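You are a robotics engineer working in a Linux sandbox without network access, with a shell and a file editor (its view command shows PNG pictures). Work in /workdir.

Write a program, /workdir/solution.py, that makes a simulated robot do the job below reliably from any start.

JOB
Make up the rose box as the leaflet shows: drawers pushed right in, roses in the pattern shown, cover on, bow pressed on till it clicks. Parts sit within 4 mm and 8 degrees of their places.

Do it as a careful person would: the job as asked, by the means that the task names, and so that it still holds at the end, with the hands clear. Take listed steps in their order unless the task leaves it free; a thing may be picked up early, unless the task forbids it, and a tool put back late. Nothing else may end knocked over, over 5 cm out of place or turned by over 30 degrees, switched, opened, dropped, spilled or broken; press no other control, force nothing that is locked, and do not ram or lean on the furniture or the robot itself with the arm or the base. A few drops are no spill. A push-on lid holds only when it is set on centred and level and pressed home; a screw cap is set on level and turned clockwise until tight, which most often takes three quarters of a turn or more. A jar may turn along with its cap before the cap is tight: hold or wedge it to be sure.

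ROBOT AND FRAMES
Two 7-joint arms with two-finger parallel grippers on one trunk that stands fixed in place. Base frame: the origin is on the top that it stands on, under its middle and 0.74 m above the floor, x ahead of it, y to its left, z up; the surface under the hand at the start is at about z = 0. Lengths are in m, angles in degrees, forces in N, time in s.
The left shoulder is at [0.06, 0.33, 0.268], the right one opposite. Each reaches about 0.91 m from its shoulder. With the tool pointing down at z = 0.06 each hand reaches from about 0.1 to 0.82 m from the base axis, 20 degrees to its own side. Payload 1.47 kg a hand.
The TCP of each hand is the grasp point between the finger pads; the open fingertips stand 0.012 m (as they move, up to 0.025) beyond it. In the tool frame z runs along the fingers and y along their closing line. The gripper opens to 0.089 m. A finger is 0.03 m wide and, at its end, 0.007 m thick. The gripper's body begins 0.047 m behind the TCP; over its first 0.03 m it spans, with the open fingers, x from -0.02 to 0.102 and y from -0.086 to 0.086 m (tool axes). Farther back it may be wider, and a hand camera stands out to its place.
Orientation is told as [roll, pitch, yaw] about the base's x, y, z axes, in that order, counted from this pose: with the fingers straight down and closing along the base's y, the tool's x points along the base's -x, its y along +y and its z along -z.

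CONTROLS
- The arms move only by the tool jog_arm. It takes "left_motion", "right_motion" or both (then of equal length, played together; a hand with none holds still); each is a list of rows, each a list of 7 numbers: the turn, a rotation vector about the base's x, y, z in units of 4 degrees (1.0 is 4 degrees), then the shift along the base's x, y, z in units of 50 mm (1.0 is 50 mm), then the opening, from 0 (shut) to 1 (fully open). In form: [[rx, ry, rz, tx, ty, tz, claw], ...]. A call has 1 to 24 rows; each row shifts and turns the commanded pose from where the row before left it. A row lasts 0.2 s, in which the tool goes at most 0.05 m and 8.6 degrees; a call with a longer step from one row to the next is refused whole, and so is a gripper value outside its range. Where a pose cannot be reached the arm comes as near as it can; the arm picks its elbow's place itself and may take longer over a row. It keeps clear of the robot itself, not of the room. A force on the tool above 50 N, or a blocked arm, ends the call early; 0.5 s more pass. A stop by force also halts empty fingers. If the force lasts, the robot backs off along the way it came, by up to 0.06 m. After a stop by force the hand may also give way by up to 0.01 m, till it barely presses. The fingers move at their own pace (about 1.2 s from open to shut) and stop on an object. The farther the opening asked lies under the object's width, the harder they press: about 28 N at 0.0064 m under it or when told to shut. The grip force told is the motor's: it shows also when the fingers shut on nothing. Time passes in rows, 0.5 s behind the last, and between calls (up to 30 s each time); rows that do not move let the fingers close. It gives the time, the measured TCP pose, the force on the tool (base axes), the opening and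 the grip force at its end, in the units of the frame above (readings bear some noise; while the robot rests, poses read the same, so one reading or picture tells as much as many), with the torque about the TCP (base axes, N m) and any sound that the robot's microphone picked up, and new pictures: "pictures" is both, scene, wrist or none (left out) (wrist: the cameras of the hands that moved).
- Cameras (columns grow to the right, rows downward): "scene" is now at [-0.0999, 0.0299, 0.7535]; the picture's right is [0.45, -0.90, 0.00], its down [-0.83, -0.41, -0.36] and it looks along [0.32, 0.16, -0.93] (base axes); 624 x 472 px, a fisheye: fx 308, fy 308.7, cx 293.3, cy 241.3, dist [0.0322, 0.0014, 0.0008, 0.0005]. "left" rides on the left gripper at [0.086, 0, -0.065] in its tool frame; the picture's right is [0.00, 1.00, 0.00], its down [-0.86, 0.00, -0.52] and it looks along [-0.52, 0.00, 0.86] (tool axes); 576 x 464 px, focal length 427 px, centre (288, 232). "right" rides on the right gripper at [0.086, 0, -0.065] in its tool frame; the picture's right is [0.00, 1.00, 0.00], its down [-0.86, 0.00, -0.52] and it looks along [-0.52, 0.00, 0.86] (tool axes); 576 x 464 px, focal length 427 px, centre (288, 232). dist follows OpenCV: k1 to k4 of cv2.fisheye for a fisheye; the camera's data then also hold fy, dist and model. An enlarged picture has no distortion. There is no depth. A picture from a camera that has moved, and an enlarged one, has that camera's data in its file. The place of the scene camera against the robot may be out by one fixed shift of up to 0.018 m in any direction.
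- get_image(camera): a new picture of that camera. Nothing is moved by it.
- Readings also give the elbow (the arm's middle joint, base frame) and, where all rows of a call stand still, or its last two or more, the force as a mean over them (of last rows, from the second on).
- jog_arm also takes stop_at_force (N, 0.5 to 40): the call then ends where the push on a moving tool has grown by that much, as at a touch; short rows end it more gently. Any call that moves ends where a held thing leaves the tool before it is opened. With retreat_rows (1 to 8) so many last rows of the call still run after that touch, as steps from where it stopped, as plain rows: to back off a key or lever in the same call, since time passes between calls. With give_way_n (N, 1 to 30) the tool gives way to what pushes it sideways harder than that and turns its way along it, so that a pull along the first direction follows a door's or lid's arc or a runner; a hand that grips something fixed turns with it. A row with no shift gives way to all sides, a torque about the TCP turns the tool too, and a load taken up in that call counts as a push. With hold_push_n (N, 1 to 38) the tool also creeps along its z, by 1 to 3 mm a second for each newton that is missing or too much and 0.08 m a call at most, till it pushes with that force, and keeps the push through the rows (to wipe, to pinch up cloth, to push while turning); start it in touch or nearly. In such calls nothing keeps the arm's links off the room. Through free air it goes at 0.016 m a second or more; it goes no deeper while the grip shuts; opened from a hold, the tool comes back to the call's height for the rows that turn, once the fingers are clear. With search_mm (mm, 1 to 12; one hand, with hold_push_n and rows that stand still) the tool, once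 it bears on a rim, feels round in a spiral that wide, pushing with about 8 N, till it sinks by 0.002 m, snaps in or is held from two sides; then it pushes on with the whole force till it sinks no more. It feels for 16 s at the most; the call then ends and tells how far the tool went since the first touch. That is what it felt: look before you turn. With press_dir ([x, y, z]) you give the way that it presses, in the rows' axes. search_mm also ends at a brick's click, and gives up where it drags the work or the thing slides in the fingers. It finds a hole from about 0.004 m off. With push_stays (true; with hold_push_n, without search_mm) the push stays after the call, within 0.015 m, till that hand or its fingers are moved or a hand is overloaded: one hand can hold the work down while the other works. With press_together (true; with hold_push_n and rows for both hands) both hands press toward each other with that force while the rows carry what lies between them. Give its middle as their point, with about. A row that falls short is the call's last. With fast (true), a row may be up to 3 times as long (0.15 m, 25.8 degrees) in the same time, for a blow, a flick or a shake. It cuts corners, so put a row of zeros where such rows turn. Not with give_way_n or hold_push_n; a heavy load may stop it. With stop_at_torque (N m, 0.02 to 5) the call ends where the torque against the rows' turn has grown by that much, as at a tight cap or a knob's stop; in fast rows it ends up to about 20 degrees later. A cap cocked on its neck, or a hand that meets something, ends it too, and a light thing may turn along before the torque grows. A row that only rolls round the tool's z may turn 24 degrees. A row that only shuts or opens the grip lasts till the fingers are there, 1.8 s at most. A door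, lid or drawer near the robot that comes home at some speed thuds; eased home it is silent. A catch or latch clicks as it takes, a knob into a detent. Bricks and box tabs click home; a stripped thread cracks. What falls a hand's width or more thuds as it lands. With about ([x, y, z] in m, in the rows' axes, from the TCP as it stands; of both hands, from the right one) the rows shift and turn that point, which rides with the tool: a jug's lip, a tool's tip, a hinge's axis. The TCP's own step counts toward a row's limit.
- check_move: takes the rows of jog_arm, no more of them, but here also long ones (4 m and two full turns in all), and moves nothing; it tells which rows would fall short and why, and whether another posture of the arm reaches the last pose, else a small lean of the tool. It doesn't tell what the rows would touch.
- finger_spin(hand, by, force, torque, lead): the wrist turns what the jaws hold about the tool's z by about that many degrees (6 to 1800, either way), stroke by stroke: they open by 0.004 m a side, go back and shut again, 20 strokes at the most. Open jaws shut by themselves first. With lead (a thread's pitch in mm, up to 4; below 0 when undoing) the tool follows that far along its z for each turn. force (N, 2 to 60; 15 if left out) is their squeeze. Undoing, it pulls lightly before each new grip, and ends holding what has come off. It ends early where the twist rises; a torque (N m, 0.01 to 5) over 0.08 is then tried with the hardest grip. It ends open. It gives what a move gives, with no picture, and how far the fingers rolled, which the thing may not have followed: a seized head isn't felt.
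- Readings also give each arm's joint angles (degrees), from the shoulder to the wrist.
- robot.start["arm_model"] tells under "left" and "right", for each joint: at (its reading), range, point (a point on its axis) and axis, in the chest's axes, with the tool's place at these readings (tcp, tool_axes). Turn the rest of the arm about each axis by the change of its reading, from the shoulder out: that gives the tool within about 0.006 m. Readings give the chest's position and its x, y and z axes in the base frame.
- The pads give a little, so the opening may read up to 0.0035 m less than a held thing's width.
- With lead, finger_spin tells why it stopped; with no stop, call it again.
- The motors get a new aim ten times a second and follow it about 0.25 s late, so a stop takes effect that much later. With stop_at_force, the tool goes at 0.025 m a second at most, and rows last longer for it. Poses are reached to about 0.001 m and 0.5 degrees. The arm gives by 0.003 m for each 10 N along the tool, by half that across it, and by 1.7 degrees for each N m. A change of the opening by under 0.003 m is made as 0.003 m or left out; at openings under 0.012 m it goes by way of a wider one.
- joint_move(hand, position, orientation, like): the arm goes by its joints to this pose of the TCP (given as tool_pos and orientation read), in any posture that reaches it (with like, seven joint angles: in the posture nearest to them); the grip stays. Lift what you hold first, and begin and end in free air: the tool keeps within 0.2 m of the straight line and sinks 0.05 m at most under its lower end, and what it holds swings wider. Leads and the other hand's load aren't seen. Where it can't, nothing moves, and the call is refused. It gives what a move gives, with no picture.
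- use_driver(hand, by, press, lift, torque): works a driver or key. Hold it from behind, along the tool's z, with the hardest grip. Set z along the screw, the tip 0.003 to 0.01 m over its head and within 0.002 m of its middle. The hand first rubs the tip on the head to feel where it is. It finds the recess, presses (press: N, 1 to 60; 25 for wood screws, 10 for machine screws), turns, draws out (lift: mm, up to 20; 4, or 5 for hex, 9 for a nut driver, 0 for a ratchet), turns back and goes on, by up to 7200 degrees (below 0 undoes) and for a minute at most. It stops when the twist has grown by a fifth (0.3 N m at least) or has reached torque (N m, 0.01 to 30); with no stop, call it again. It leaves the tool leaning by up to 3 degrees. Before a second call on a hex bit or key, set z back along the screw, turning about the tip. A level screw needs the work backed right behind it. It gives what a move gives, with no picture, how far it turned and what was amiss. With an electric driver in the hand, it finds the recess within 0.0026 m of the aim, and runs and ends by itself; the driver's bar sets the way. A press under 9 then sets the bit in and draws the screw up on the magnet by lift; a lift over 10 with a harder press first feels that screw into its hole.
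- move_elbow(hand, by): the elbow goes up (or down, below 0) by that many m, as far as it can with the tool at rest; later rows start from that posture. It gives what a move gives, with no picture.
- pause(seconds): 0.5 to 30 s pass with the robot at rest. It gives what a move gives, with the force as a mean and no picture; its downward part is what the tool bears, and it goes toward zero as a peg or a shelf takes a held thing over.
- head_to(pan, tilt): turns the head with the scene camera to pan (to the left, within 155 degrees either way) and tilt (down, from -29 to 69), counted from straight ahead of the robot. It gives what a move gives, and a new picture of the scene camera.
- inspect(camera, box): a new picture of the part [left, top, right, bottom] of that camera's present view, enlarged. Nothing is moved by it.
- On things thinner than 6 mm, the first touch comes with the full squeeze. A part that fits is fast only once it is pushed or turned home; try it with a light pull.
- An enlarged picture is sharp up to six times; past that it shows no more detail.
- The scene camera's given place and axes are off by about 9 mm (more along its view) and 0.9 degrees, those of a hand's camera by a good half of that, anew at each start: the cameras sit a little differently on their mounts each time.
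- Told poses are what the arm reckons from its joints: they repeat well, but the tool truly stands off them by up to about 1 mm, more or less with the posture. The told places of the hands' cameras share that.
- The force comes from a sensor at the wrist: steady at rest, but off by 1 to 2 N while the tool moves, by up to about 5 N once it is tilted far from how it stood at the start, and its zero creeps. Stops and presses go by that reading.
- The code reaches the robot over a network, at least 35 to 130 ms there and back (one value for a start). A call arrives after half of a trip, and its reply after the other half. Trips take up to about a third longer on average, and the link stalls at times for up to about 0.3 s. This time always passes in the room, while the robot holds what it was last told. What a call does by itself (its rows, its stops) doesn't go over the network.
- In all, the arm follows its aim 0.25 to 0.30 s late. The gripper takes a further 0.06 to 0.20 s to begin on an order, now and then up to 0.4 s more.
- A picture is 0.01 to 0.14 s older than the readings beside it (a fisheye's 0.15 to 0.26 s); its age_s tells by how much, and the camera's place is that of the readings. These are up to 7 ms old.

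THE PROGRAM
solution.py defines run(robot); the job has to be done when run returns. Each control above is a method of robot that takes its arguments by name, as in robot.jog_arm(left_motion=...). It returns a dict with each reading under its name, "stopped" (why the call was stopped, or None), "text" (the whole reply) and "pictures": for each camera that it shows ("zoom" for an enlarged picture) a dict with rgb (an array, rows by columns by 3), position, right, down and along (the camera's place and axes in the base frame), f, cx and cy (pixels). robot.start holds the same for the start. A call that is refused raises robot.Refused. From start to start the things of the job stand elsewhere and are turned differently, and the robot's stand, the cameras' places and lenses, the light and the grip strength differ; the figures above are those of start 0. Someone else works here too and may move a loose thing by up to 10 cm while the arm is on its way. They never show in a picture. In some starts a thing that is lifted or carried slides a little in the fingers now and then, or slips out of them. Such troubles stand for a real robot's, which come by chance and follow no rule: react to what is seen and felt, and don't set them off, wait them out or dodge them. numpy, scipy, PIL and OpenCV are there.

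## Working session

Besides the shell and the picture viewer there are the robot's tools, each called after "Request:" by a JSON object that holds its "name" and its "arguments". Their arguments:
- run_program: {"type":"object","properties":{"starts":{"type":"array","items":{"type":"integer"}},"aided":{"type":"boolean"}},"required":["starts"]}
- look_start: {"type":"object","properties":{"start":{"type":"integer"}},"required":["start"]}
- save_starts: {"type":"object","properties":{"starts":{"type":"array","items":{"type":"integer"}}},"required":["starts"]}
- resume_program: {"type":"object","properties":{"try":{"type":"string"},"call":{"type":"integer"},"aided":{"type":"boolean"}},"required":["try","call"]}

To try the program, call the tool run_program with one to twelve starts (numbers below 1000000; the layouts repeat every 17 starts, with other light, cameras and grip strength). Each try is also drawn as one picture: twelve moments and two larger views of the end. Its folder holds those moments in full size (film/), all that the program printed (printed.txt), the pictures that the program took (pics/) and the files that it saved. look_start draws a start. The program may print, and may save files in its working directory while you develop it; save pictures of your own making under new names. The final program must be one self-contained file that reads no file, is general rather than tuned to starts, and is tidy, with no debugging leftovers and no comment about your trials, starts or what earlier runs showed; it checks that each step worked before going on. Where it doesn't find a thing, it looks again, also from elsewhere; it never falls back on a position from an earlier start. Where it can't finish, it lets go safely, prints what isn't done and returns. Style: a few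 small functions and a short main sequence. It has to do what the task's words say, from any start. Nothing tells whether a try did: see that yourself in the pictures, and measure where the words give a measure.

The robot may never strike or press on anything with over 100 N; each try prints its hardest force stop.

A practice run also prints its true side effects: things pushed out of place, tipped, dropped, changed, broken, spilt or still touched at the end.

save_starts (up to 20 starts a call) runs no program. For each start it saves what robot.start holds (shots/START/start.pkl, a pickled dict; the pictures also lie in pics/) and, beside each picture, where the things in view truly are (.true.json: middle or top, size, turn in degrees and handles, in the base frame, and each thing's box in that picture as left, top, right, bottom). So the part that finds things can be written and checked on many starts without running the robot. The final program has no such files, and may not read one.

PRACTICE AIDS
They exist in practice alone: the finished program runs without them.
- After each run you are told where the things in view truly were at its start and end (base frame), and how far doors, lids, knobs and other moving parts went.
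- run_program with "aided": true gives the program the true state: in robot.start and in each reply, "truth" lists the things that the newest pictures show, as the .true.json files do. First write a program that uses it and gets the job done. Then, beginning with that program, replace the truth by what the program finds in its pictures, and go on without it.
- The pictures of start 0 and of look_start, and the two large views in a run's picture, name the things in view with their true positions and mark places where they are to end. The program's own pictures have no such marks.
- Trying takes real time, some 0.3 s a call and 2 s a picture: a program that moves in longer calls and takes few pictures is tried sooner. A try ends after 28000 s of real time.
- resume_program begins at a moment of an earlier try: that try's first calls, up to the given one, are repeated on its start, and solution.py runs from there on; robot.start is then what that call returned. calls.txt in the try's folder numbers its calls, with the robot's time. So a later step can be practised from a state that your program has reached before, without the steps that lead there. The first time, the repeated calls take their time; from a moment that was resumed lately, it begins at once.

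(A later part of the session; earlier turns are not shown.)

```bash
cd /workdir && cat src/20_arm.py src/30_survey.py dev/harness.py dev/build.py
```

```text
# ---------------------------------------------------------------- arms

@dataclass(eq=False)
class Move:
    """A way to do a step: the arm travels to the first pose and jogs through the others."""
    arm: "Arm"
    poses: list
    cost: float = 0.0
    gap: float = FULL_GAP
    held: Thing = None  # what the hand holds, in its tool axes
    postures: np.ndarray = None


def hand_with(gap, held):
    return np.r_[hand_balls(gap), held.balls()] if held else hand_balls(gap)


def best_move(options, ignore=(), worst=WORST_COST):
    """The cheapest of the moves in closeness to things and in posture, or None if all are too bad."""
    options = [move for move in options if move.cost < worst
               and all(norm(pos - SHOULDER[move.arm.side]) < 0.9 for pos, _ in move.poses)]
    if not options:
        return None
    table = options[0].arm.table
    solids = table.solids(ignore)
    for move in options:
        hand = hand_with(move.gap, move.held)
        balls = np.concatenate([placed(hand, *pose) for pose in move.poses])
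        gaps = np.minimum(clearance(balls, solids), balls[:, 2] - balls[:, 3] + 0.005)
        move.cost += 25 * (0.008 - gaps).clip(0).sum() + 300 * (-gaps).clip(0).sum() + table.clutter_cost(balls)
        move.cost += 0.1 * (1 - move.arm.axes[:, 0] @ move.poses[0][1][:, 0]) + 0.3 * move.arm.resting
    best = None
    for move in sorted(options, key=lambda m: m.cost):
        if move.cost + 0.6 * bool(best) >= worst:
            break
        move.cost += move.arm.choose_postures(move, solids)
        if move.cost < worst:
            best, worst = move, move.cost
    return best


class Arm:
    """One arm with its hand and its camera."""

    def __init__(self, side, robot, readings, table):
        self.side, self.robot, self.readings, self.table = side, robot, readings, table
        self.other = None
        self.asked_gap, self.held = FULL_GAP, None
        self.home, self.resting = None, False
        self.camera = Camera()

    pos = property(lambda self: np.array(self.readings[self.side + "_tool_pos"]))
    axes = property(lambda self: turn("xyz", *self.readings[self.side + "_orientation"]) @ tool_axes(0))
    joints = property(lambda self: np.array(self.readings[self.side + "_joint angles"]))
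    gap = property(lambda self: self.readings[self.side + "_finger_gap"])
    load = property(lambda self: self.held.carried(self.pos, self.axes))

    def call(self, control, **arguments):
        """Uses a control; tells why it was stopped, if it was."""
        self.readings.update(getattr(self.robot, control)(**arguments))
        self.resting = False
        for arm in (self, self.other):
            if arm.held and arm.gap < arm.asked_gap + 0.0018:
                kind, arm.held = arm.held.kind, None
                raise Trouble(f"the {arm.side} hand has lost hold of the {kind}")
        return self.readings["stopped"]

    def jog(self, pos=None, axes=None, step=0.03, rows=1, **options):
        """Goes straight to a pose; tells why it was stopped, if it was."""
        shift = np.zeros(3) if pos is None else pos - self.pos
        spin = np.zeros(3) if axes is None else Rotation.from_matrix(axes @ self.axes.T).as_rotvec(degrees=True)
        count = int(np.ceil(max(rows, norm(shift) / step, norm(spin) / 6)))
        row = [float(v) for v in (*spin / count / 4, *shift / count / 0.05, self.asked_gap / FULL_GAP)]
        for done in range(0, count, 24):
            stopped = self.call("jog_arm", **{self.side + "_motion": [row] * min(24, count - done)}, **options)
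            if stopped:
                return stopped
        return None

    def go(self, pos, axes=None, step=0.03):
        """Goes straight to a pose through free air."""
        if self.jog(pos, axes, step) or norm(self.pos - pos) > 0.005:
            raise Trouble(f"the {self.side} arm was held up")

    def feel(self, pos, axes=None, force=3.0, step=0.005):
        """Goes slowly toward a pose; tells whether it touched something on the way."""
        return bool(self.jog(pos, axes, step, stop_at_force=force))

    def set_gap(self, gap):
        """Asks the fingers for a gap and gives the one that they reach."""
        if abs(gap - self.asked_gap) > 1e-4:
            self.asked_gap = gap
            self.jog()
        return self.gap

    def release(self, gap):
        thing, self.held = self.load, None
        self.set_gap(gap)
        return thing

    def hide_in(self, view):
        """Marks the arm and what it holds as not seen."""
        own = view.camera is self.camera
        model = hand_balls(self.gap)
        hand = placed(model, self.pos, self.axes)
        chain = np.r_[[[*SHOULDER[self.side][:2], 0, 0.06]], arm_balls(self.side, self.joints)[0], hand[[4, 3, 0]]]
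        for link in range(3 if own else len(chain) - 1):
            view.hide(chain[link:link + 2])
        for side in (-1, 1):
            view.hide(hand[(side * model[:, 1] > 0) & (model[:, 0] < 0.05) & (model[:, 2] > -0.06)])
        if self.held and not (own and (self.held.is_rose or self.held.kind == "cover")):
            view.hide(self.load.balls() + [0, 0, 0, 0.004])

    def view(self):
        view = View(self.camera, self.robot.get_image(camera=self.side)["pictures"][self.side])
        hide_robot(view, (self, self.other))
        return view

    def balls(self, joints):
        hand = placed(hand_with(self.gap, self.held), *forward(self.side, joints)[2:])
        return np.r_[arm_balls(self.side, joints)[0], hand[0]]

    def link_gaps(self, joints, solids, other_joints):
        """For rows of joint angles: the least room between the links and the room or the robot."""
        links = arm_balls(self.side, joints)
        hand = hand_balls(FULL_GAP)
        hand = placed(hand[hand[:, 3] > 0.02], *forward(self.side, joints)[2:])
        return np.min([clearance(links[:, 2:], solids).min(1), (links[:, 2:, 2] - links[:, 2:, 3]).min(1) - 0.03,
                       ball_gaps(np.concatenate([links, hand], 1), self.other.balls(other_joints)) - 0.02,
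                       ball_gaps(hand, links[:, :3]) + 0.01,
                       ball_gaps(links[:, 5:], links[:, :2]) + 0.02], axis=0)

    def posture_cost(self, joints, solids):
        gaps = self.link_gaps(joints, solids, self.other.home.postures[0] if self.other.home else self.other.joints)
        limit = np.minimum(joints - JOINT_RANGE[0], JOINT_RANGE[1] - joints).min(1)
        elbow = forward(self.side, joints)[0]
        return (np.where(gaps < 0, np.inf, 25 * (0.04 - gaps).clip(0)) + 0.03 * (15 - limit).clip(0)
                + 4 * (0.57 - elbow[:, 2]) + 0.004 * abs(joints[:, [2, 4]]).sum(1) + 0.04 * (55 - joints[:, 3]).clip(0))

    def choose_postures(self, move, solids):
        """Ranks the postures to begin a move in, and gives the cost of the best."""
        choices = []
        for pose in move.poses[::-1]:
            choices.append(inverse(self.side, *pose))
            if not len(choices[-1]):
                return np.inf
        later = None
        for joints in choices:
            cost = self.posture_cost(joints, solids)
            if later:
                change = abs(joints[:, None] - later[0][None]).max(2)
                cost = np.maximum(cost, (later[1] + 0.03 * (change - 35).clip(0)).min(1))
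            later = joints, cost
        cost = cost + 0.001 * abs(joints - self.joints).sum(1)
        order = np.argsort(cost)
        move.postures = joints[order[cost[order] < cost.min() + 1]][:40:3]
        return cost.min()

    def way_is_clear(self, start, end):
        joints = np.linspace(start, end, 17)
        solids = self.table.solids()
        hand = placed(hand_with(self.gap, self.held), *forward(self.side, joints)[2:])
        for gaps in (clearance(hand, solids).min(1) - 0.02, hand[..., 2].min(1) - 0.13,
                     self.link_gaps(joints, solids, self.other.joints) - 0.01):
            if gaps.min() < min(0, gaps[0], gaps[-1]) - 0.004:
                return False
        return True

    def swing(self, joints, pos, axes):
        """A move by the joints; tells whether the arm got there."""
        orientation = Rotation.from_matrix(axes @ tool_axes(0)).as_euler("xyz", degrees=True)
        try:
            return not self.call("joint_move", hand=self.side, position=pos.tolist(),
                                 orientation=orientation.tolist(), like=joints.tolist())
        except self.robot.Refused:
            return False

    def detours(self, goal):
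        """Postures by way of which the goal can be reached: one above it, then high ones."""
        pos, axes = (part[0] for part in forward(self.side, goal)[2:])
        above = inverse(self.side, pos + 0.1 * UP, axes)
        vias = list(above[np.argsort(abs(above - goal).max(1))[:1]])
        turns = [heading(place - SHOULDER[self.side]) * JOINT_SIGN[self.side][0] for place in (self.pos, pos)]
        for (lean, bend), base, roll in product(((-15, 110), (5, 75)), (np.mean(turns), *turns, 0), (self.joints[6], goal[6])):
            vias.append(np.array([base, lean, 0, bend, 0, 180 - lean - bend, roll]))
        return (via for via in vias if self.way_is_clear(via, goal) and self.way_is_clear(self.joints, via))

    def travel(self, move):
        """Takes the arm through free air to the first pose of a move."""
        for _ in range(5):
            direct = (goal for goal in move.postures if self.way_is_clear(self.joints, goal))
            if any(self.swing(goal, *move.poses[0]) for goal in islice(direct, 2)):
                return
            via = next((via for goal in move.postures[::3] for via in self.detours(goal)), None)
            if via is None or not self.swing(via, *(part[0] for part in forward(self.side, via)[2:])):
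                self.feel(self.pos + 0.05 * UP, force=15)
        raise Trouble(f"the {self.side} arm finds no free way")

    def choose_home(self):
        """Picks a place to rest: high, to the arm's own side and away from the box."""
        outward = -JOINT_SIGN[self.side][0]
        options = []
        for angle, spin in product(range(-15, 91, 15), (45, 90)):
            pos = at_height(SHOULDER[self.side], 0.41) + turn("Z", outward * angle) @ [0.41, 0, 0]
            near = max(0, 0.6 - norm(pos[:2] - self.table.box.pos[:2])) if self.table.box else 0
            cost = 8 * near + abs(angle - (0 if self.side == "left" else 30)) / 60
            options.append(Move(self, [(pos, tool_axes(outward * (angle + spin)))], cost, self.gap, self.held))
        self.home, self.resting = best_move(options) or self.home, False

    def rest(self):
        if not self.resting:
            self.travel(self.home)
            self.resting = True


def hide_robot(view, arms):
    for arm in arms:
        arm.hide_in(view)
    for solid in STAND[:3]:
        view.hide(solid.corners())


def begin(move, what):
    """Gets the other arm out of the way and the move's arm to its first pose; gives that arm."""
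    if move is None:
        raise Trouble(f"no arm can {what}")
    move.arm.other.rest()
    move.arm.travel(move)
    return move.arm


def aimed(axes, target, distance, slant=CAMERA_TILT):
    """The tool's pose in which its camera sees the target, at that slant to the fingers."""
    return target - axes @ (CAMERA_PLACE + distance * turn("Y", -slant)[:, 2]), axes


def look_moves(arms, target, distance, elevations=(88, 72, 59), yaws=range(0, 360, 30)):
    """Moves that point a free hand's camera at a target."""
    for arm, elevation, yaw in product(arms, elevations, yaws):
        if not arm.held:
            pose = aimed(tool_axes(yaw, elevation - 90 + CAMERA_TILT), target, distance)
            yield Move(arm, [pose], 0.03 * abs(elevation - elevations[0]))


# ---------------------------------------------------------------- looking over the table

class Bench:
    """The robot with its two arms and its scene camera, and what it knows of the table."""

    def __init__(self, robot):
        self.robot, self.table, self.camera = robot, Table(), Camera()
        readings = dict(robot.start)
        self.arms = [Arm(side, robot, readings, self.table) for side in ("right", "left")]
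        self.arms[0].other, self.arms[1].other = self.arms[::-1]
        self.calibrated = False

    def held(self, kind):
        return [arm for arm in self.arms if arm.held and arm.held.kind == kind]

    def rest(self):
        for arm in sorted(self.arms, key=lambda arm: arm.pos[2]):
            arm.choose_home()
            arm.rest()

    def scene(self):
        """The table from above, joined from three enlarged pictures of the scene camera."""
        picture = self.robot.head_to(pan=10, tilt=58)["pictures"]["scene"]
        view, tiles = View(Camera(), picture), []
        for y in (-0.28, 0.14, 0.58):
            ray = unit([0.36, y, 0] - view.eye) @ view.axes
            middle = view.centre + view.focal * np.arccos(ray[2]) * unit(ray[:2])
            box = np.r_[(middle - 145).clip(0), np.minimum(middle + 145, np.subtract(picture["rgb"].shape[1::-1], 1))]
            tiles.append(self.robot.inspect(camera="scene", box=box.astype(int).tolist())["pictures"]["zoom"])
        view = View(self.camera, flatten(tiles))
        hide_robot(view, self.arms)
        return view

    def look(self, moves):
        """The picture from the best of some moves, or None if none can be made."""
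        move = best_move(moves)
        return move and begin(move, "look").view()


def side_looks(arms, box, side):
    """Moves that show the box's top and its front (side 1) or its back (side -1)."""
    yaws = box.yaw + 90 * side + np.array([0, 20, -20, 40, -40])
    return look_moves(arms, box.place([0, 0, 0.05]), 0.26, (52, 45), yaws)


def learn_box(bench):
    """Calibrates both hands' cameras on the holes of the box, and finds on which side its slots are."""
    table, evidence = bench.table, 0.0
    for arm in bench.arms:
        sightings = []
        for side in (0, 1, -1, 2):
            box = table.box
            if side in (1, -1):
                view = bench.look(side_looks([arm], box, side))
            elif len(sightings) < 3:
                yaws = heading(arm.axes[:, 0]) + np.arange(-120, 121, 30) if side else range(0, 360, 30)
                view = bench.look(look_moves([arm], box.place([0, 0, FOAM_Z]), 0.25, (59, 50) if side else (88, 72), yaws))
            else:
                break
            box = view and refine([view], box, 0.12)
            holes = find_holes(view, box) if box else {}
            if len(holes) >= 6:
                sightings.append((view, list(holes), view.pixels(np.array(list(holes.values())))))
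                box = table.update(table.box, calibrate(arm.camera, sightings, box))
                evidence += slot_evidence(view, box) - slot_evidence(view, box.turned(180))
    if evidence == 0:
        raise Trouble("the box and its slots are not to be seen")
    table.update(table.box, table.box.turned(0 if evidence > 0 else 180))
    bench.calibrated = True


def locate_box(bench, scene):
    """Finds the box, and moves the scene camera's view to where the hands' cameras see it."""
    table = bench.table
    box = replace(table.box or Thing("box", MIDDLE), pos=MIDDLE)
    table.things = [refine([scene], find(scene, box, 0.6, range(-90, 90, 3))[0])]
    rough = table.box
    table.things += find(scene, Thing("leaflet", MIDDLE), 0.6, range(-20, 21, 4))
    table.find_walls(scene)
    bench.rest()
    if not bench.calibrated:
        learn_box(bench)
    else:
        view = bench.look(look_moves(bench.arms, rough.place([0, 0, FOAM_Z]), 0.28))
        track_box(table, view)
    scene.camera.mount[3:6] += (table.box.pos - rough.pos) @ scene.told_axes
    table.things[1:] = find(scene, Thing("leaflet", MIDDLE), 0.6, range(-20, 21, 4))
    table.find_walls(scene)


def track_box(table, view, least=0.15):
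    """Follows the box in a hand's picture; gives it, with the holes that show empty."""
    box = view and refine([view], table.box, 0.12)
    if not box or box.score < least:
        raise Trouble("the box is not where it was")
    holes = find_holes(view, box)
    return table.update(table.box, fit_to_holes(box, holes) if holes else box), holes


def sweep(bench, views, most):
    """Adds hands' pictures of those parts of the table that none of the views shows."""
    table = bench.table
    grid = table.grid + 0.03 * UP
    unseen = (clearance(np.insert(grid, 3, 0.015, -1), table.solids()) > 0) & (abs(grid[..., 0] - 0.28) < 0.3)
    unseen &= np.min([norm(grid[..., :2] - shoulder[:2]) for shoulder in SHOULDER.values()], axis=0) < 0.7
    unseen &= norm(grid - table.box.pos) < 0.62
    for view in views:
        unseen &= view.sample("seen", grid) < 0.5
    for _ in range(most):
        patches = ndimage.binary_opening(unseen, np.ones((7, 7)))
        if not patches.any():
            return
        spot = grid[patches][ndimage.gaussian_filter(patches * 1.0, 14)[patches].argmax()]
        view = bench.look(move for distance in (0.38, 0.3) for move in look_moves(bench.arms, spot, distance, (80, 65)))
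        unseen &= norm(grid - spot) > 0.06
        if view:
            views.append(view)
            unseen &= ndimage.minimum_filter(view.sample("seen", grid), 5) < 0.5


def guesses_in(view, kind, table):
    """Where things of a kind may be in a view of the table."""
    middle = at_height(view.onto(view.eye + view.axes[:, 2], 0), 0) if view.picture["along"][2] > -1 else MIDDLE
    reach = 0.62 if middle is MIDDLE else 0.3
    if kind in COLOURS:
        return search([view], rose_poses(kind, middle, 0, 30), reach, 0.003, 7)
    if kind == "cover":
        pegs = search([view], [Thing("peg", middle)], reach, 0.002, 3)
        return [find(view, Thing(kind, at_height(peg.pos, 0)), 0.012, range(-90, 90, 2))[0] for peg in pegs]
    yaws = {"drawer": range(-180, 180, 10), "rack": range(-90, 90, 4), "bow": [0]}[kind]
    return find(view, Thing(kind, middle), reach, yaws, 3)


def sight(table, views, thing):
    """A thing as some close views show it, or None if it isn't there."""
    if thing.is_rose:
        seen = refine_rose(views, thing, table.floor)
    else:
        seen = refine(views, thing)
    return seen if seen.score > LEAST_SCORE[thing.kind] else None


def examine(bench, views, guess):
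    """Checks a guess in hands' pictures from close by, and takes such pictures where they are lacking."""
    middle = guess.pos if guess.is_rose else guess.pos + 0.03 * UP
    radius, distance = {"cover": (0.07, 0.3), "rack": (0.07, 0.32)}.get(guess.kind, (0.035, 0.25))
    close = [view for view in views if norm(view.eye - middle) < distance + 0.09 and view.shows(middle, radius)
             and unit(view.eye - middle)[2] > 0.78]
    for needed in range(1, 3 if guess.is_rose and bench.table.floor(middle) != RACK_Z else 2):
        if len(close) < needed:
            yaws = heading(close[0].eye - middle) + np.arange(-90, 91, 30) if close else range(0, 360, 30)
            view = bench.look(look_moves(bench.arms, middle, distance, (62, 72) if close else (88, 72, 59), yaws))
            close += [view] * bool(view)
            views += [view] * bool(view)
        close.sort(key=lambda view: norm(view.eye - middle))
        guess = close and sight(bench.table, close[:needed], guess)
        if not guess:
            return None
    return guess


def gather(bench, views, kind, count):
    """Puts up to so many things of a kind on the table's list, trying the likeliest places first."""
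    table = bench.table
    guesses = [guess for view in views for guess in guesses_in(view, kind, table)]
    tried = []
    for guess in sorted(guesses, key=lambda guess: -guess.score):
        if len(table.all(kind)) >= count or len(tried) >= count + 3 or guess.score < 0.7 * LEAST_SCORE[kind]:
            break
        if is_new(table, guess) and all(norm(guess.pos - place) > 0.03 for place in tried):
            thing = examine(bench, views, guess)
            tried.append(guess.pos)
            if thing and is_new(table, thing):
                table.things.append(thing)


def is_new(table, thing):
    """Whether a thing could be at its place, given what is already known to be on the table."""
    known = table.all(thing.kind) + [table.box.seat(*rose) for rose in table.box.roses.items()] * thing.is_rose
    known += table.all(*COLOURS) * thing.is_rose
    if any(norm((other.pos - thing.pos)[:2]) < 0.03 for other in known):
        return False
    leaflet = table.all("leaflet")[0].local(thing.pos)
    behind = leaflet[0] > 0.025 and abs(leaflet[1]) < 0.2
    return not behind and clearance(np.r_[thing.pos, 0], STAND + table.walls) > 0 and thing.pos[0] > -0.05


def wanted(bench):
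    """How many things of each kind should be loose on the table."""
    box = bench.table.box
    counts = {"rack": 1, "cover": 1, "drawer": 2 - len(box.drawers), "bow": 1}
    counts.update({colour: sum(row.count(colour) for row in PATTERN) - list(box.roses.values()).count(colour)
                   for colour in ("purple", "red", "white")})
    return {kind: count - len(bench.held(kind)) for kind, count in counts.items()}


def survey(bench):
    """Finds everything anew: first from above, then with the hands' cameras."""
    table = bench.table
    bench.rest()
    scene = bench.scene()
    locate_box(bench, scene)
    views, more = [scene], []
    sweep(bench, views, 4)
    for thorough in (False, True):
        for kind, count in wanted(bench).items():
            if thorough and len(table.all(kind)) < count and not more:
                more = views[1:]
                sweep(bench, more, 10)
                views = [scene] + more
            if len(table.all(kind)) < count:
                gather(bench, views, kind, count)
    align(scene, table.things)
    table.find_walls(scene)
    table.forget_clutter()
    for view in views:
        table.map_clutter(view)


# ================================================================ dev harness
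import pickle as _pk, time as _time, os as _os, traceback as _tb
class _Proxy:
    def __init__(s, robot): s._r=robot; s.n=0; s.start=robot.start; s.Refused=robot.Refused; s.truth={}; s.t=0; s.texts=[]; s._note(robot.start)
    def _note(s,r):
        for a in r.get('truth') or []:
            s.truth={k:v for k,v in s.truth.items() if not (v['name']==a['name'] and (a['name'] not in('soap rose','soap drawer') or norm(np.subtract(v['centre'],a['centre']))<0.02))}
            s.truth[id(a)]=a
        s.t=r.get('time',s.t)
    def __getattr__(s,name):
        f=getattr(s._r,name)
        def g(**k):
            s.n+=1
            try: r=f(**k)
            except s.Refused as e: _say('REFUSED',name,str(e)[:200]); raise
            s._note(r)
            for l in r['text'].split('\n'):
                if l.startswith(('left_','right_','chest','head','time','stops so far','hardest press')) or 'changed by as much' in l or 'picture' in l or not l.strip(): continue
                _say('   text:',l[:200])
            return r
        return g
_R=None; _T0=_time.time()
def _say(*a): print(f'[{_R.n} {_R.t:.0f}s]',*a,flush=True)
_NAME={'box':'rose box','drawer':'soap drawer','cover':'clear cover','bow':'dotted bow','rack':'rose carrier'}
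def _err(t):
    s=f'{t.kind}({t.pos[0]:.3f},{t.pos[1]:.3f},{t.pos[2]:.3f} y{t.yaw:.0f}'+(f' t{t.tilt:.0f}' if t.tilt>1 else '')+f' s{t.score:.2f})'
    c=[a for a in _R.truth.values() if _NAME.get(t.kind,'soap rose' if t.is_rose else '')==a['name']]
    if not c: return s
    pos=t.place([0,-0.0065,0]) if t.kind=='drawer' else t.place([0,0,-0.0148]) if t.is_rose else t.pos
    a=min(c,key=lambda a:norm(a['centre'][:2]-pos[:2])); d=(pos[:2]-a['centre'][:2])*1000
    y='' if t.kind=='bow' else f" t{a['tilt']}" if t.is_rose else f" {wrap(t.yaw-a['yaw'],180 if t.kind in('cover','rack') else 360):.1f}"
    return s+f'<{d[0]:.1f},{d[1]:.1f}{y}>'
def _fmt(a):
    if isinstance(a,Thing): return _err(a)
    if isinstance(a,Arm): return a.side
    if isinstance(a,Move): return f'Move({a.arm.side} c{a.cost:.1f} {a.poses[-1][0].round(3)} lean{np.degrees(np.arccos(-a.poses[-1][1][2,2])):.0f})'
    if isinstance(a,(list,tuple)): return '['+' '.join(_fmt(b) for b in a)+']'
    if isinstance(a,np.ndarray): return str(a.round(4))
    if isinstance(a,float): return f'{a:.4f}'
    if isinstance(a,dict): return '{%d}'%len(a)
    if isinstance(a,(int,str,bool,type(None))): return str(a)
    return ''
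def _trace(name):
    if name not in globals(): return
    f=globals()[name]
    def g(*a,**k):
        r=f(*a,**k); _say(name,*[_fmt(b) for b in a if not isinstance(b,(list,Table))],'->',_fmt(r)); return r
    globals()[name]=g
_ti=Trouble.__init__
def _tinit(s,*a):
    _ti(s,*a); _say('TROUBLE',*a,'|',' < '.join(f'{f.name}:{f.lineno}' for f in _tb.extract_stack()[-2:-8:-1] if f.name!='g'))
Trouble.__init__=_tinit
def _save(bench,tag):
    r=bench.robot; rd=bench.arms[0].readings; rd.pop('pictures',None)
    for o in (bench,*bench.arms): o.robot=None
    _pk.dump(_plain(bench),open(f'state_{r.n}_{tag}.pkl','wb'))
    for o in (bench,*bench.arms): o.robot=r
import sys as _sys, types as _ty
def _plain(b):
    m=_sys.modules.setdefault('prog',_ty.ModuleType('prog'))
    for c in (Bench,Table,Arm,Camera,Thing,Block,Move): c.__module__='prog'; setattr(m,c.__name__,c)
    return b
def _checkpoint(name):
    if name not in globals(): return
    f=globals()[name]
    def g(bench,*a,**k):
        _say(f'== {name}',*[_fmt(b) for b in a],f'real {_time.time()-_T0:.0f}s cpu {_time.process_time():.0f}s'); _save(bench,name); return f(bench,*a,**k)
    globals()[name]=g
_survey=survey
def survey(bench):
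    _survey(bench); t=bench.table
    _say('surveyed walls',[round(float(abs(w.centre).max()-2),2) for w in t.walls],'missing',{k:n-len(t.all(k)) for k,n in wanted(bench).items() if n!=len(t.all(k))},f'real {_time.time()-_T0:.0f}s')
    print('    ',' '.join(_err(x) for x in t.things)); _save(bench,'surveyed')
for _n in _TRACE: _trace(_n)
for _n in ('fit_drawer','plant_rose','put_cover','put_bow','make_room','tidy_up'): _checkpoint(_n)
_run=run if 'run' in globals() else None
def run(robot):
    global _R, Bench, survey
    _R=_Proxy(robot)
    if _RESUME:
        _plain(None); b=_pk.load(open(_RESUME,'rb')); _R.n=int(_RESUME.split('state_')[1].split('_')[0])
        for o in (b,*b.arms): o.robot=_R
        b.arms[0].readings.update({k:v for k,v in robot.start.items() if k!='pictures'})
        init=Bench.__init__; Bench.__init__=lambda s,r: s.__dict__.update(b.__dict__)
        real=survey
        def survey(bench):
            global survey
            survey=real
    if _ONLY: exec(_ONLY,globals(),{'bench':Bench(_R)})
    else: _run(_R)
    _say(f'END real {_time.time()-_T0:.0f}s cpu {_time.process_time():.0f}s')
"""build.py [--final] [--resume pkl] [--only code] [--trace a,b]"""
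import argparse,glob
p=argparse.ArgumentParser(); p.add_argument('--final',action='store_true'); p.add_argument('--resume',default=''); p.add_argument('--only',default=''); p.add_argument('--trace',default='')
a=p.parse_args()
src=''.join(open(f).read() for f in sorted(glob.glob('/workdir/src/*.py')))
if not a.final:
    import os
    src+=f"\n_RESUME={(os.path.abspath(a.resume) if a.resume else '')!r}; _ONLY={a.only!r}; _TRACE={[t for t in a.trace.split(',') if t]!r}\n"+open('/workdir/dev/harness.py').read()
open('/workdir/solution.py','w').write(src); compile(src,'solution.py','exec'); print(len(src.split('\n')),'lines')
```

```bash
cd /workdir && ls runs/016_start4 runs/016_start4/pics && cat runs/016_start4/printed.txt | cut -c1-220 | head -60; cat runs/016_start4/calls.txt | cut -c1-220 | head -40; cat runs/016_start5/printed.txt | cut -c1-250 | head -50; cat dev/data.py dev/mont.py
```

```text
runs/016_start4:
calls.txt
film
film.png
pics
printed.txt
solution.py

runs/016_start4/pics:
000_left.json
000_left.png
000_right.json
000_right.png
000_scene.json
000_scene.png
004_scene.json
004_scene.png
005_zoom.json
005_zoom.png
006_zoom.json
006_zoom.png
007_zoom.json
007_zoom.png
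012_right.json
012_right.png
014_right.json
014_right.png
017_right.json
017_right.png
021_left.json
021_left.png
023_left.json
023_left.png
026_left.json
026_left.png
[4 10s]    text: 1.45 times; it has an f, cx and cy of its own
[5 10s]    text: 1.83 times; it has an f, cx and cy of its own
[6 10s]    text: 1.36 times; it has an f, cx and cy of its own
[10 18s]    text: taken
[12 20s]    text: taken
[14 23s]    text: taken
[17 30s]    text: taken
[19 32s]    text: taken
[21 35s]    text: taken
[21 35s] TROUBLE the box and its slots are not to be seen | learn_box:1000 < locate_box:1015 < survey:1135 < survey:1225 < <module>:1 < run:1243
Traceback (most recent call last):
  File "solution.py", line 1243, in run
    if _ONLY: exec(_ONLY,globals(),{'bench':Bench(_R)})
              ~~~~^^^^^^^^^^^^^^^^^^^^^^^^^^^^^^^^^^^^^
  File "<string>", line 1, in <module>
  File "solution.py", line 1225, in survey
    _survey(bench); t=bench.table
    ~~~~~~~^^^^^^^
  File "solution.py", line 1135, in survey
    locate_box(bench, scene)
    ~~~~~~~~~~^^^^^^^^^^^^^^
  File "solution.py", line 1015, in locate_box
    learn_box(bench)
    ~~~~~~~~~^^^^^^^
  File "solution.py", line 1000, in learn_box
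    raise Trouble("the box and its slots are not to be seen")
<run_path>.Trouble: the box and its slots are not to be seen
1 6.3 s joint_move
2 9.3 s joint_move
3 10.5 s head_to
4 10.6 s inspect
5 10.8 s inspect
6 10.9 s inspect
7 13.0 s joint_move
8 15.4 s joint_move
9 17.7 s joint_move
10 17.9 s get_image
11 20.4 s joint_move
12 20.6 s get_image
13 23.2 s joint_move
14 23.4 s get_image
15 26.9 s joint_move
16 29.7 s joint_move
17 29.8 s get_image
18 32.4 s joint_move
19 32.6 s get_image
20 35.2 s joint_move
21 35.3 s get_image
[4 9s]    text: 1.45 times; it has an f, cx and cy of its own
[5 9s]    text: 1.83 times; it has an f, cx and cy of its own
[6 9s]    text: 1.36 times; it has an f, cx and cy of its own
[10 16s]    text: taken
[12 20s]    text: taken
[13 20s] REFUSED joint_move it found no way there; nothing moved
[14 20s] REFUSED joint_move it found no way there; nothing moved
[15 20s] REFUSED joint_move it found no way there; nothing moved
[16 23s]    text: right joints allow a turn about the tool's z of: [70.0, -300.0]
[17 23s] REFUSED joint_move it found no way there; nothing moved
[18 23s] REFUSED joint_move it found no way there; nothing moved
[19 23s] REFUSED joint_move it found no way there; nothing moved
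[20 26s]    text: right joints allow a turn about the tool's z of: [70.0, -290.0]
[21 26s] REFUSED joint_move it found no way there; nothing moved
[22 26s] REFUSED joint_move it found no way there; nothing moved
[23 26s] REFUSED joint_move it found no way there; nothing moved
[24 28s]    text: right hand out of reach, approached as far as the arm can: row 6 (row 6: the arm is stretched; short by 0.006 m and 0.0 degrees)
[24 28s]    text: right joints allow a turn about the tool's z of: [70.0, -290.0]
[25 28s] REFUSED joint_move it found no way there; nothing moved
[26 28s] REFUSED joint_move it found no way there; nothing moved
[27 28s] REFUSED joint_move it found no way there; nothing moved
[28 30s]    text: right hand out of reach, approached as far as the arm can: row 2 (row 2: the arm is stretched; short by 0.006 m and 0.0 degrees)
[28 30s]    text: right joints allow a turn about the tool's z of: [70.0, -290.0]
[29 30s] REFUSED joint_move it found no way there; nothing moved
[30 30s] REFUSED joint_move it found no way there; nothing moved
[31 30s] REFUSED joint_move it found no way there; nothing moved
[32 31s]    text: right hand out of reach, approached as far as the arm can: row 2 (row 2: the arm is stretched; short by 0.006 m and 0.0 degrees)
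[32 31s]    text: right joints allow a turn about the tool's z of: [70.0, -290.0]
[32 31s] TROUBLE the right arm finds no free way | travel:886 < begin:917 < look:970 < learn_box:987 < locate_box:1015 < survey:1135
Traceback (most recent call last):
  File "solution.py", line 1243, in run
    if _ONLY: exec(_ONLY,globals(),{'bench':Bench(_R)})
              ~~~~^^^^^^^^^^^^^^^^^^^^^^^^^^^^^^^^^^^^^
  File "<string>", line 1, in <module>
  File "solution.py", line 1225, in survey
    _survey(bench); t=bench.table
    ~~~~~~~^^^^^^^
  File "solution.py", line 1135, in survey
    locate_box(bench, scene)
    ~~~~~~~~~~^^^^^^^^^^^^^^
  File "solution.py", line 1015, in locate_box
    learn_box(bench)
    ~~~~~~~~~^^^^^^^
  File "solution.py", line 987, in learn_box
    view = bench.look(side_looks([arm], box, side))
  File "solution.py", line 970, in look
import pickle,glob,sys,numpy as np,cv2
sys.path.insert(0,'/workdir/dev')
from mont import montage
RUNS={int(d.split('start')[1]):d for d in sorted(glob.glob('/workdir/runs/014_start8')+glob.glob('/workdir/runs/015_*'))}
def log(s): return pickle.load(open(RUNS[s]+'/log.pkl','rb'))
def truth(L):
    T={}
    for p in L:
        for a in p['truth'] or []: T[(a['name'],tuple(np.round(a['centre'],2)))]=a
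    return list(T.values())
def show(ims,cols,w,names=None):
    ims=[np.ascontiguousarray(np.clip(i if i.ndim==3 else np.dstack([i]*3),0,255).astype(np.uint8)[...,::-1]) for i in ims]
    cv2.imwrite('/workdir/tmp/a.png',montage(ims,cols,w,[str(n) for n in (names or range(len(ims)))]))
def load(*names):
    src=''.join(open(f).read() for f in sorted(glob.glob('/workdir/src/*.py')))
    open('/workdir/tmp/prog.py','w').write(src); sys.path.insert(0,'/workdir/tmp')
    import prog; return prog
import sys, cv2, numpy as np, glob
def montage(ims, cols, w=None, labels=None):
    w = w or ims[0].shape[1]
    ims=[cv2.resize(i,(w,int(i.shape[0]*w/i.shape[1])),interpolation=cv2.INTER_AREA if w<i.shape[1] else cv2.INTER_CUBIC) for i in ims]
    H=max(i.shape[0] for i in ims)
    ims=[np.pad(i,((0,H-i.shape[0]),(0,0),(0,0))) for i in ims]
    if labels:
        for i,l in zip(ims,labels): cv2.putText(i,str(l),(3,14),0,0.45,(0,255,255),1)
    while len(ims)%cols: ims.append(np.zeros_like(ims[0]))
    return np.vstack([np.hstack(ims[i:i+cols]) for i in range(0,len(ims),cols)])
if __name__=='__main__':
    cols=int(sys.argv[1]); w=int(sys.argv[2]); fs=sys.argv[3:]
    cv2.imwrite('/workdir/tmp/a.png',montage([cv2.imread(f) for f in fs],cols,w,[f.split('/')[1][:14]+' '+f.split('/')[-1][:-4] for f in fs]))
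```

```bash
cd /workdir && python3 dev/mont.py 3 400 runs/016_start4/pics/0[12]*_*.png && cat runs/016_start4/pics/012_right.json
```

```text
{"position": [0.3332, 0.1454, 0.3239], "right": [1.0, -0.0028, -0.0004], "down": [-0.0028, -0.9993, 0.0385], "along": [-0.0006, -0.0385, -0.9993], "f": 427.1, "cx": 288.0, "cy": 232.0, "age_s": 0.091}
```

View /workdir/tmp/a.png

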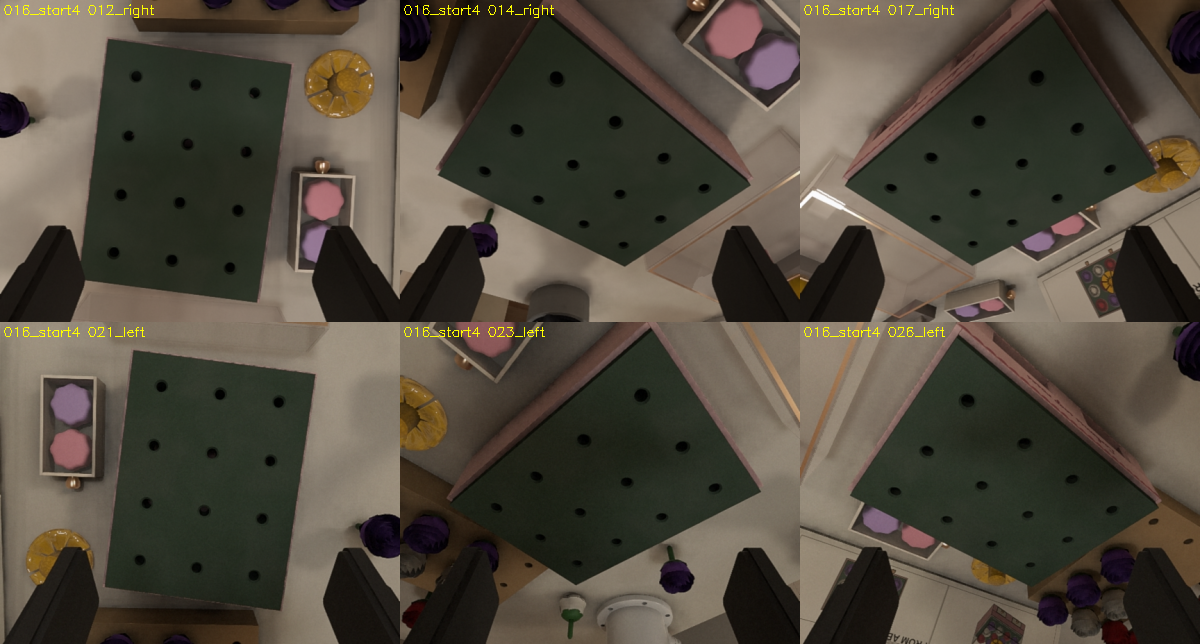

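```bash
cd /workdir && ls runs/016_start5/film runs/016_start5/pics | tr '\n' ' '; cat runs/016_start5/calls.txt | head -16 | tr '\n' ';'; cat runs/016_start5/pics/01*_right.json; python3 dev/mont.py 2 560 runs/016_start5/film/$(ls runs/016_start5/film | sed -n 8p) runs/016_start5/film/$(ls runs/016_start5/film | sed -n 12p); cat dev/lay.py; grep -l "0.044" dev/e*.py
```

```text
runs/016_start5/film: 00_0s.png 01_5s.png 02_5s.png 03_9s.png 04_9s.png 05_16s.png 06_16s.png 07_23s.png 08_23s.png 09_28s.png 10_28s.png 11_31s.png  runs/016_start5/pics: 000_left.json 000_left.png 000_right.json 000_right.png 000_scene.json 000_scene.png 004_scene.json 004_scene.png 005_zoom.json 005_zoom.png 006_zoom.json 006_zoom.png 007_zoom.json 007_zoom.png 012_right.json 012_right.png 014_right.json 014_right.png 1 5.2 s joint_move;2 7.4 s joint_move;3 8.7 s head_to;4 8.8 s inspect;5 8.9 s inspect;6 9.0 s inspect;7 12.8 s joint_move;8 13.6 s joint_move;9 16.4 s joint_move;10 16.5 s get_image;11 20.2 s joint_move;12 20.3 s get_image;13 23.3 s jog_arm;14 26.2 s jog_arm;15 28.3 s jog_arm;16 29.6 s jog_arm;{"position": [0.2875, 0.3293, 0.3231], "right": [1.0, 0.0001, -0.0008], "down": [0.0001, -0.9991, 0.0413], "along": [-0.0007, -0.0413, -0.9991], "f": 427.1, "cx": 288.0, "cy": 232.0, "age_s": 0.031}{"position": [0.3973, 0.2113, 0.2536], "right": [-0.6748, -0.738, -0.0001], "down": [-0.5783, 0.5286, 0.6214], "along": [-0.4584, 0.4194, -0.7836], "f": 427.1, "cx": 288.0, "cy": 232.0, "age_s": 0.039}import json,glob,numpy as np,cv2,pickle
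def things(s):
    T={}
    out=[]
    for c in ('scene','left','right'):
        for a in json.load(open(f'shots/{s}/pics/000_{c}.true.json'))['things']:
            k=(a['name'],tuple(a['centre']))
            if k not in T: T[k]=1; out.append(a)
    return out
if __name__=='__main__':
    res=0.0028
    ims=[]
    for s in range(17):
        im=np.full((int(0.8/res),int(1.3/res),3),255,np.uint8)
        P=lambda x,y:(int((0.75-y)/res),int((0.72-x)/res))
        for c,r in (((0.06,0.33),0.065),((0.06,-0.33),0.065),((0,0),0.07)): cv2.circle(im,P(*c),int(r/res),(120,120,120),-1)
        n=0
        for a in things(s):
            c=np.array(a['centre'][:2]); y=np.radians(a['yaw']); R=np.array([[np.cos(y),-np.sin(y)],[np.sin(y),np.cos(y)]])
            col={'rose box':(0,120,0),'soap drawer':(200,0,200),'soap rose':(0,0,255),'clear cover':(255,100,0),'dotted bow':(0,200,220),'rose carrier':(0,80,140)}.get(a['name'],(0,0,0))
            if a['name']=='soap rose':
                n+=1
                cv2.circle(im,P(*c),int(0.02/res),col,-1 if a['tilt']>10 else 1)
                if a['tilt']>10: cv2.putText(im,str(a['tilt']),P(*c),0,0.4,(0,0,0))
            elif a['name']=='dotted bow': cv2.circle(im,P(*c),int(0.036/res),col,2)
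            else:
                q=[c+R@(np.array(a['size'][:2])/2*k) for k in ([1,1],[1,-1],[-1,-1],[-1,1])]
                cv2.polylines(im,[np.array([P(*v) for v in q])],True,col,2)
                if a['name']=='rose box':
                    for u in (-0.05,0.05):
                        q=[c+R@v for v in ([u-0.028,-0.081],[u+0.028,-0.081],[u+0.028,-0.2],[u-0.028,-0.2])]
                        cv2.polylines(im,[np.array([P(*v) for v in q])],True,(0,200,0),1)
                if a['name']=='soap drawer': cv2.line(im,P(*c),P(*(c+R@[0,-0.07])),col,1)
        cv2.putText(im,f'{s} n={n}',(5,20),0,0.7,(0,0,0),2); cv2.rectangle(im,(0,0),(im.shape[1]-1,im.shape[0]-1),(0,0,0))
        ims.append(im)
    ims.append(ims[0]*0+255)
    cv2.imwrite('tmp/a.png',np.vstack([np.hstack(ims[i:i+3]) for i in range(0,18,3)]))
```

View /workdir/tmp/a.png

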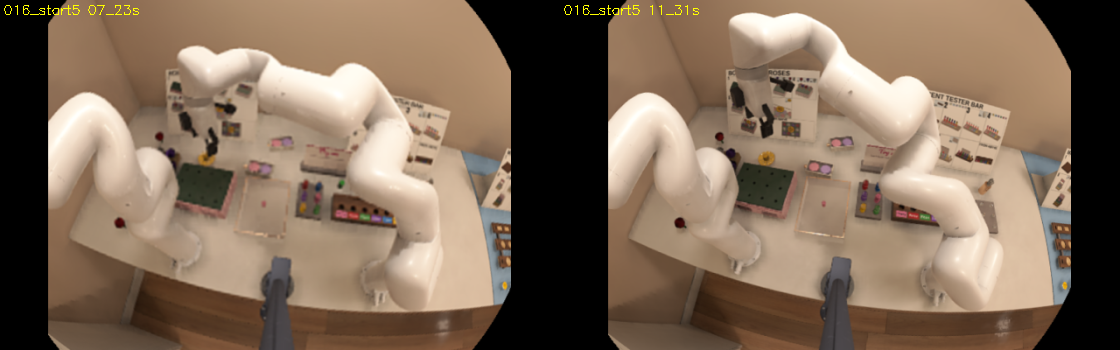

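```bash
cd /workdir && python3 dev/lay.py && grep -l "0.024" dev/e*.py dev/s1.py; cat dev/e7.py | cut -c1-200 | head -60
```

```text
dev/e5.py
dev/e6.py
dev/e8.py
def run(robot):
    x = X(robot)
    t=x.things('rose box')[0]; b=np.array([*t['centre'][:2],0]); yaw=t['yaw']
    B=lambda u,v,z: b+Rz(yaw)@[u,v,z]
    jm(x,'left',[0.33,0.33,0.4],toolR(20))
    h='right'
    jm(x,h,B(0,0,0.15),toolR(yaw+90))
    x.go(h,B(0,0,0.10),v=False)
    x.go(h,B(0,0,0.07),step=0.004,stop_at_force=3)
    x.go(h,settle=4,hold_push_n=10)
    x.go(h,x.pos(h)+[-0.06,-0.01,0],step=0.005,hold_push_n=10); tr(x,'box',b,h)
    x.go(h,x.pos(h)+[0,0,0.12],v=False)
    t=tr(x,'box',b,h)[0]; b=np.array([*t['centre'][:2],0]); yaw=t['yaw']
    # two-hand lift by the short ends
    jm(x,'right',B(0.126,0,0.17),toolR(yaw+90)); jm(x,'left',B(-0.126,-0.0,0.17),toolR(yaw+90))
    for h,u in (('right',1),('left',-1)):
        x.go(h,grip=0,v=False); x.go(h,B(0.122*u,0,0.11),v=False); x.go(h,B(0.122*u,0,0.074),step=0.004,stop_at_force=3)
    def both(rows,**kw):
        n=max(map(len,rows)); rows=[r+[[0]*7]*(n-len(r)) for r in rows]
        r=x.upd(robot.jog_arm(left_motion=rows[0],right_motion=rows[1],**kw)); x.say('left',r); x.say('right',r); x.cmd={}; tr(x,'box',b); return r
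    both([x.rows('left',B(-0.113,0,0.074),step=0.003),x.rows('right',B(0.113,0,0.074),step=0.003)])
    Z=[[0]*7]*5
    both([Z,Z],hold_push_n=8,press_together=True)
    ab=lambda: list(map(float,(x.pos('left')-x.pos('right'))/2))
    U=[[0,0,0,0,0,0.3,0]]*6+Z
    both([U,U],hold_push_n=8,press_together=True,about=ab())
    x.pic('scene','lift',[200,150,440,390])
    U=[[0,0,-1.25,0,0,0,0]]*18+Z
    both([U,U],hold_push_n=8,press_together=True,about=ab())
    x.pic('scene','turn')
    U=[[0,0,1.25,0,0,0,0]]*18+Z
    both([U,U],hold_push_n=8,press_together=True,about=ab())
    U=[[0,0,0,0,0,-0.3,0]]*5+[[0,0,0,0,0,-0.05,0]]*6+Z
    both([U,U],hold_push_n=8,press_together=True,about=ab())
    both([x.rows('left',x.pos('left')+Rz(yaw)@[-0.008,0,0],step=0.003),x.rows('right',x.pos('right')+Rz(yaw)@[0.008,0,0],step=0.003)])
    U=[[0,0,0,0,0,0.5,0]]*4
    both([U,U])
    x.save()
```

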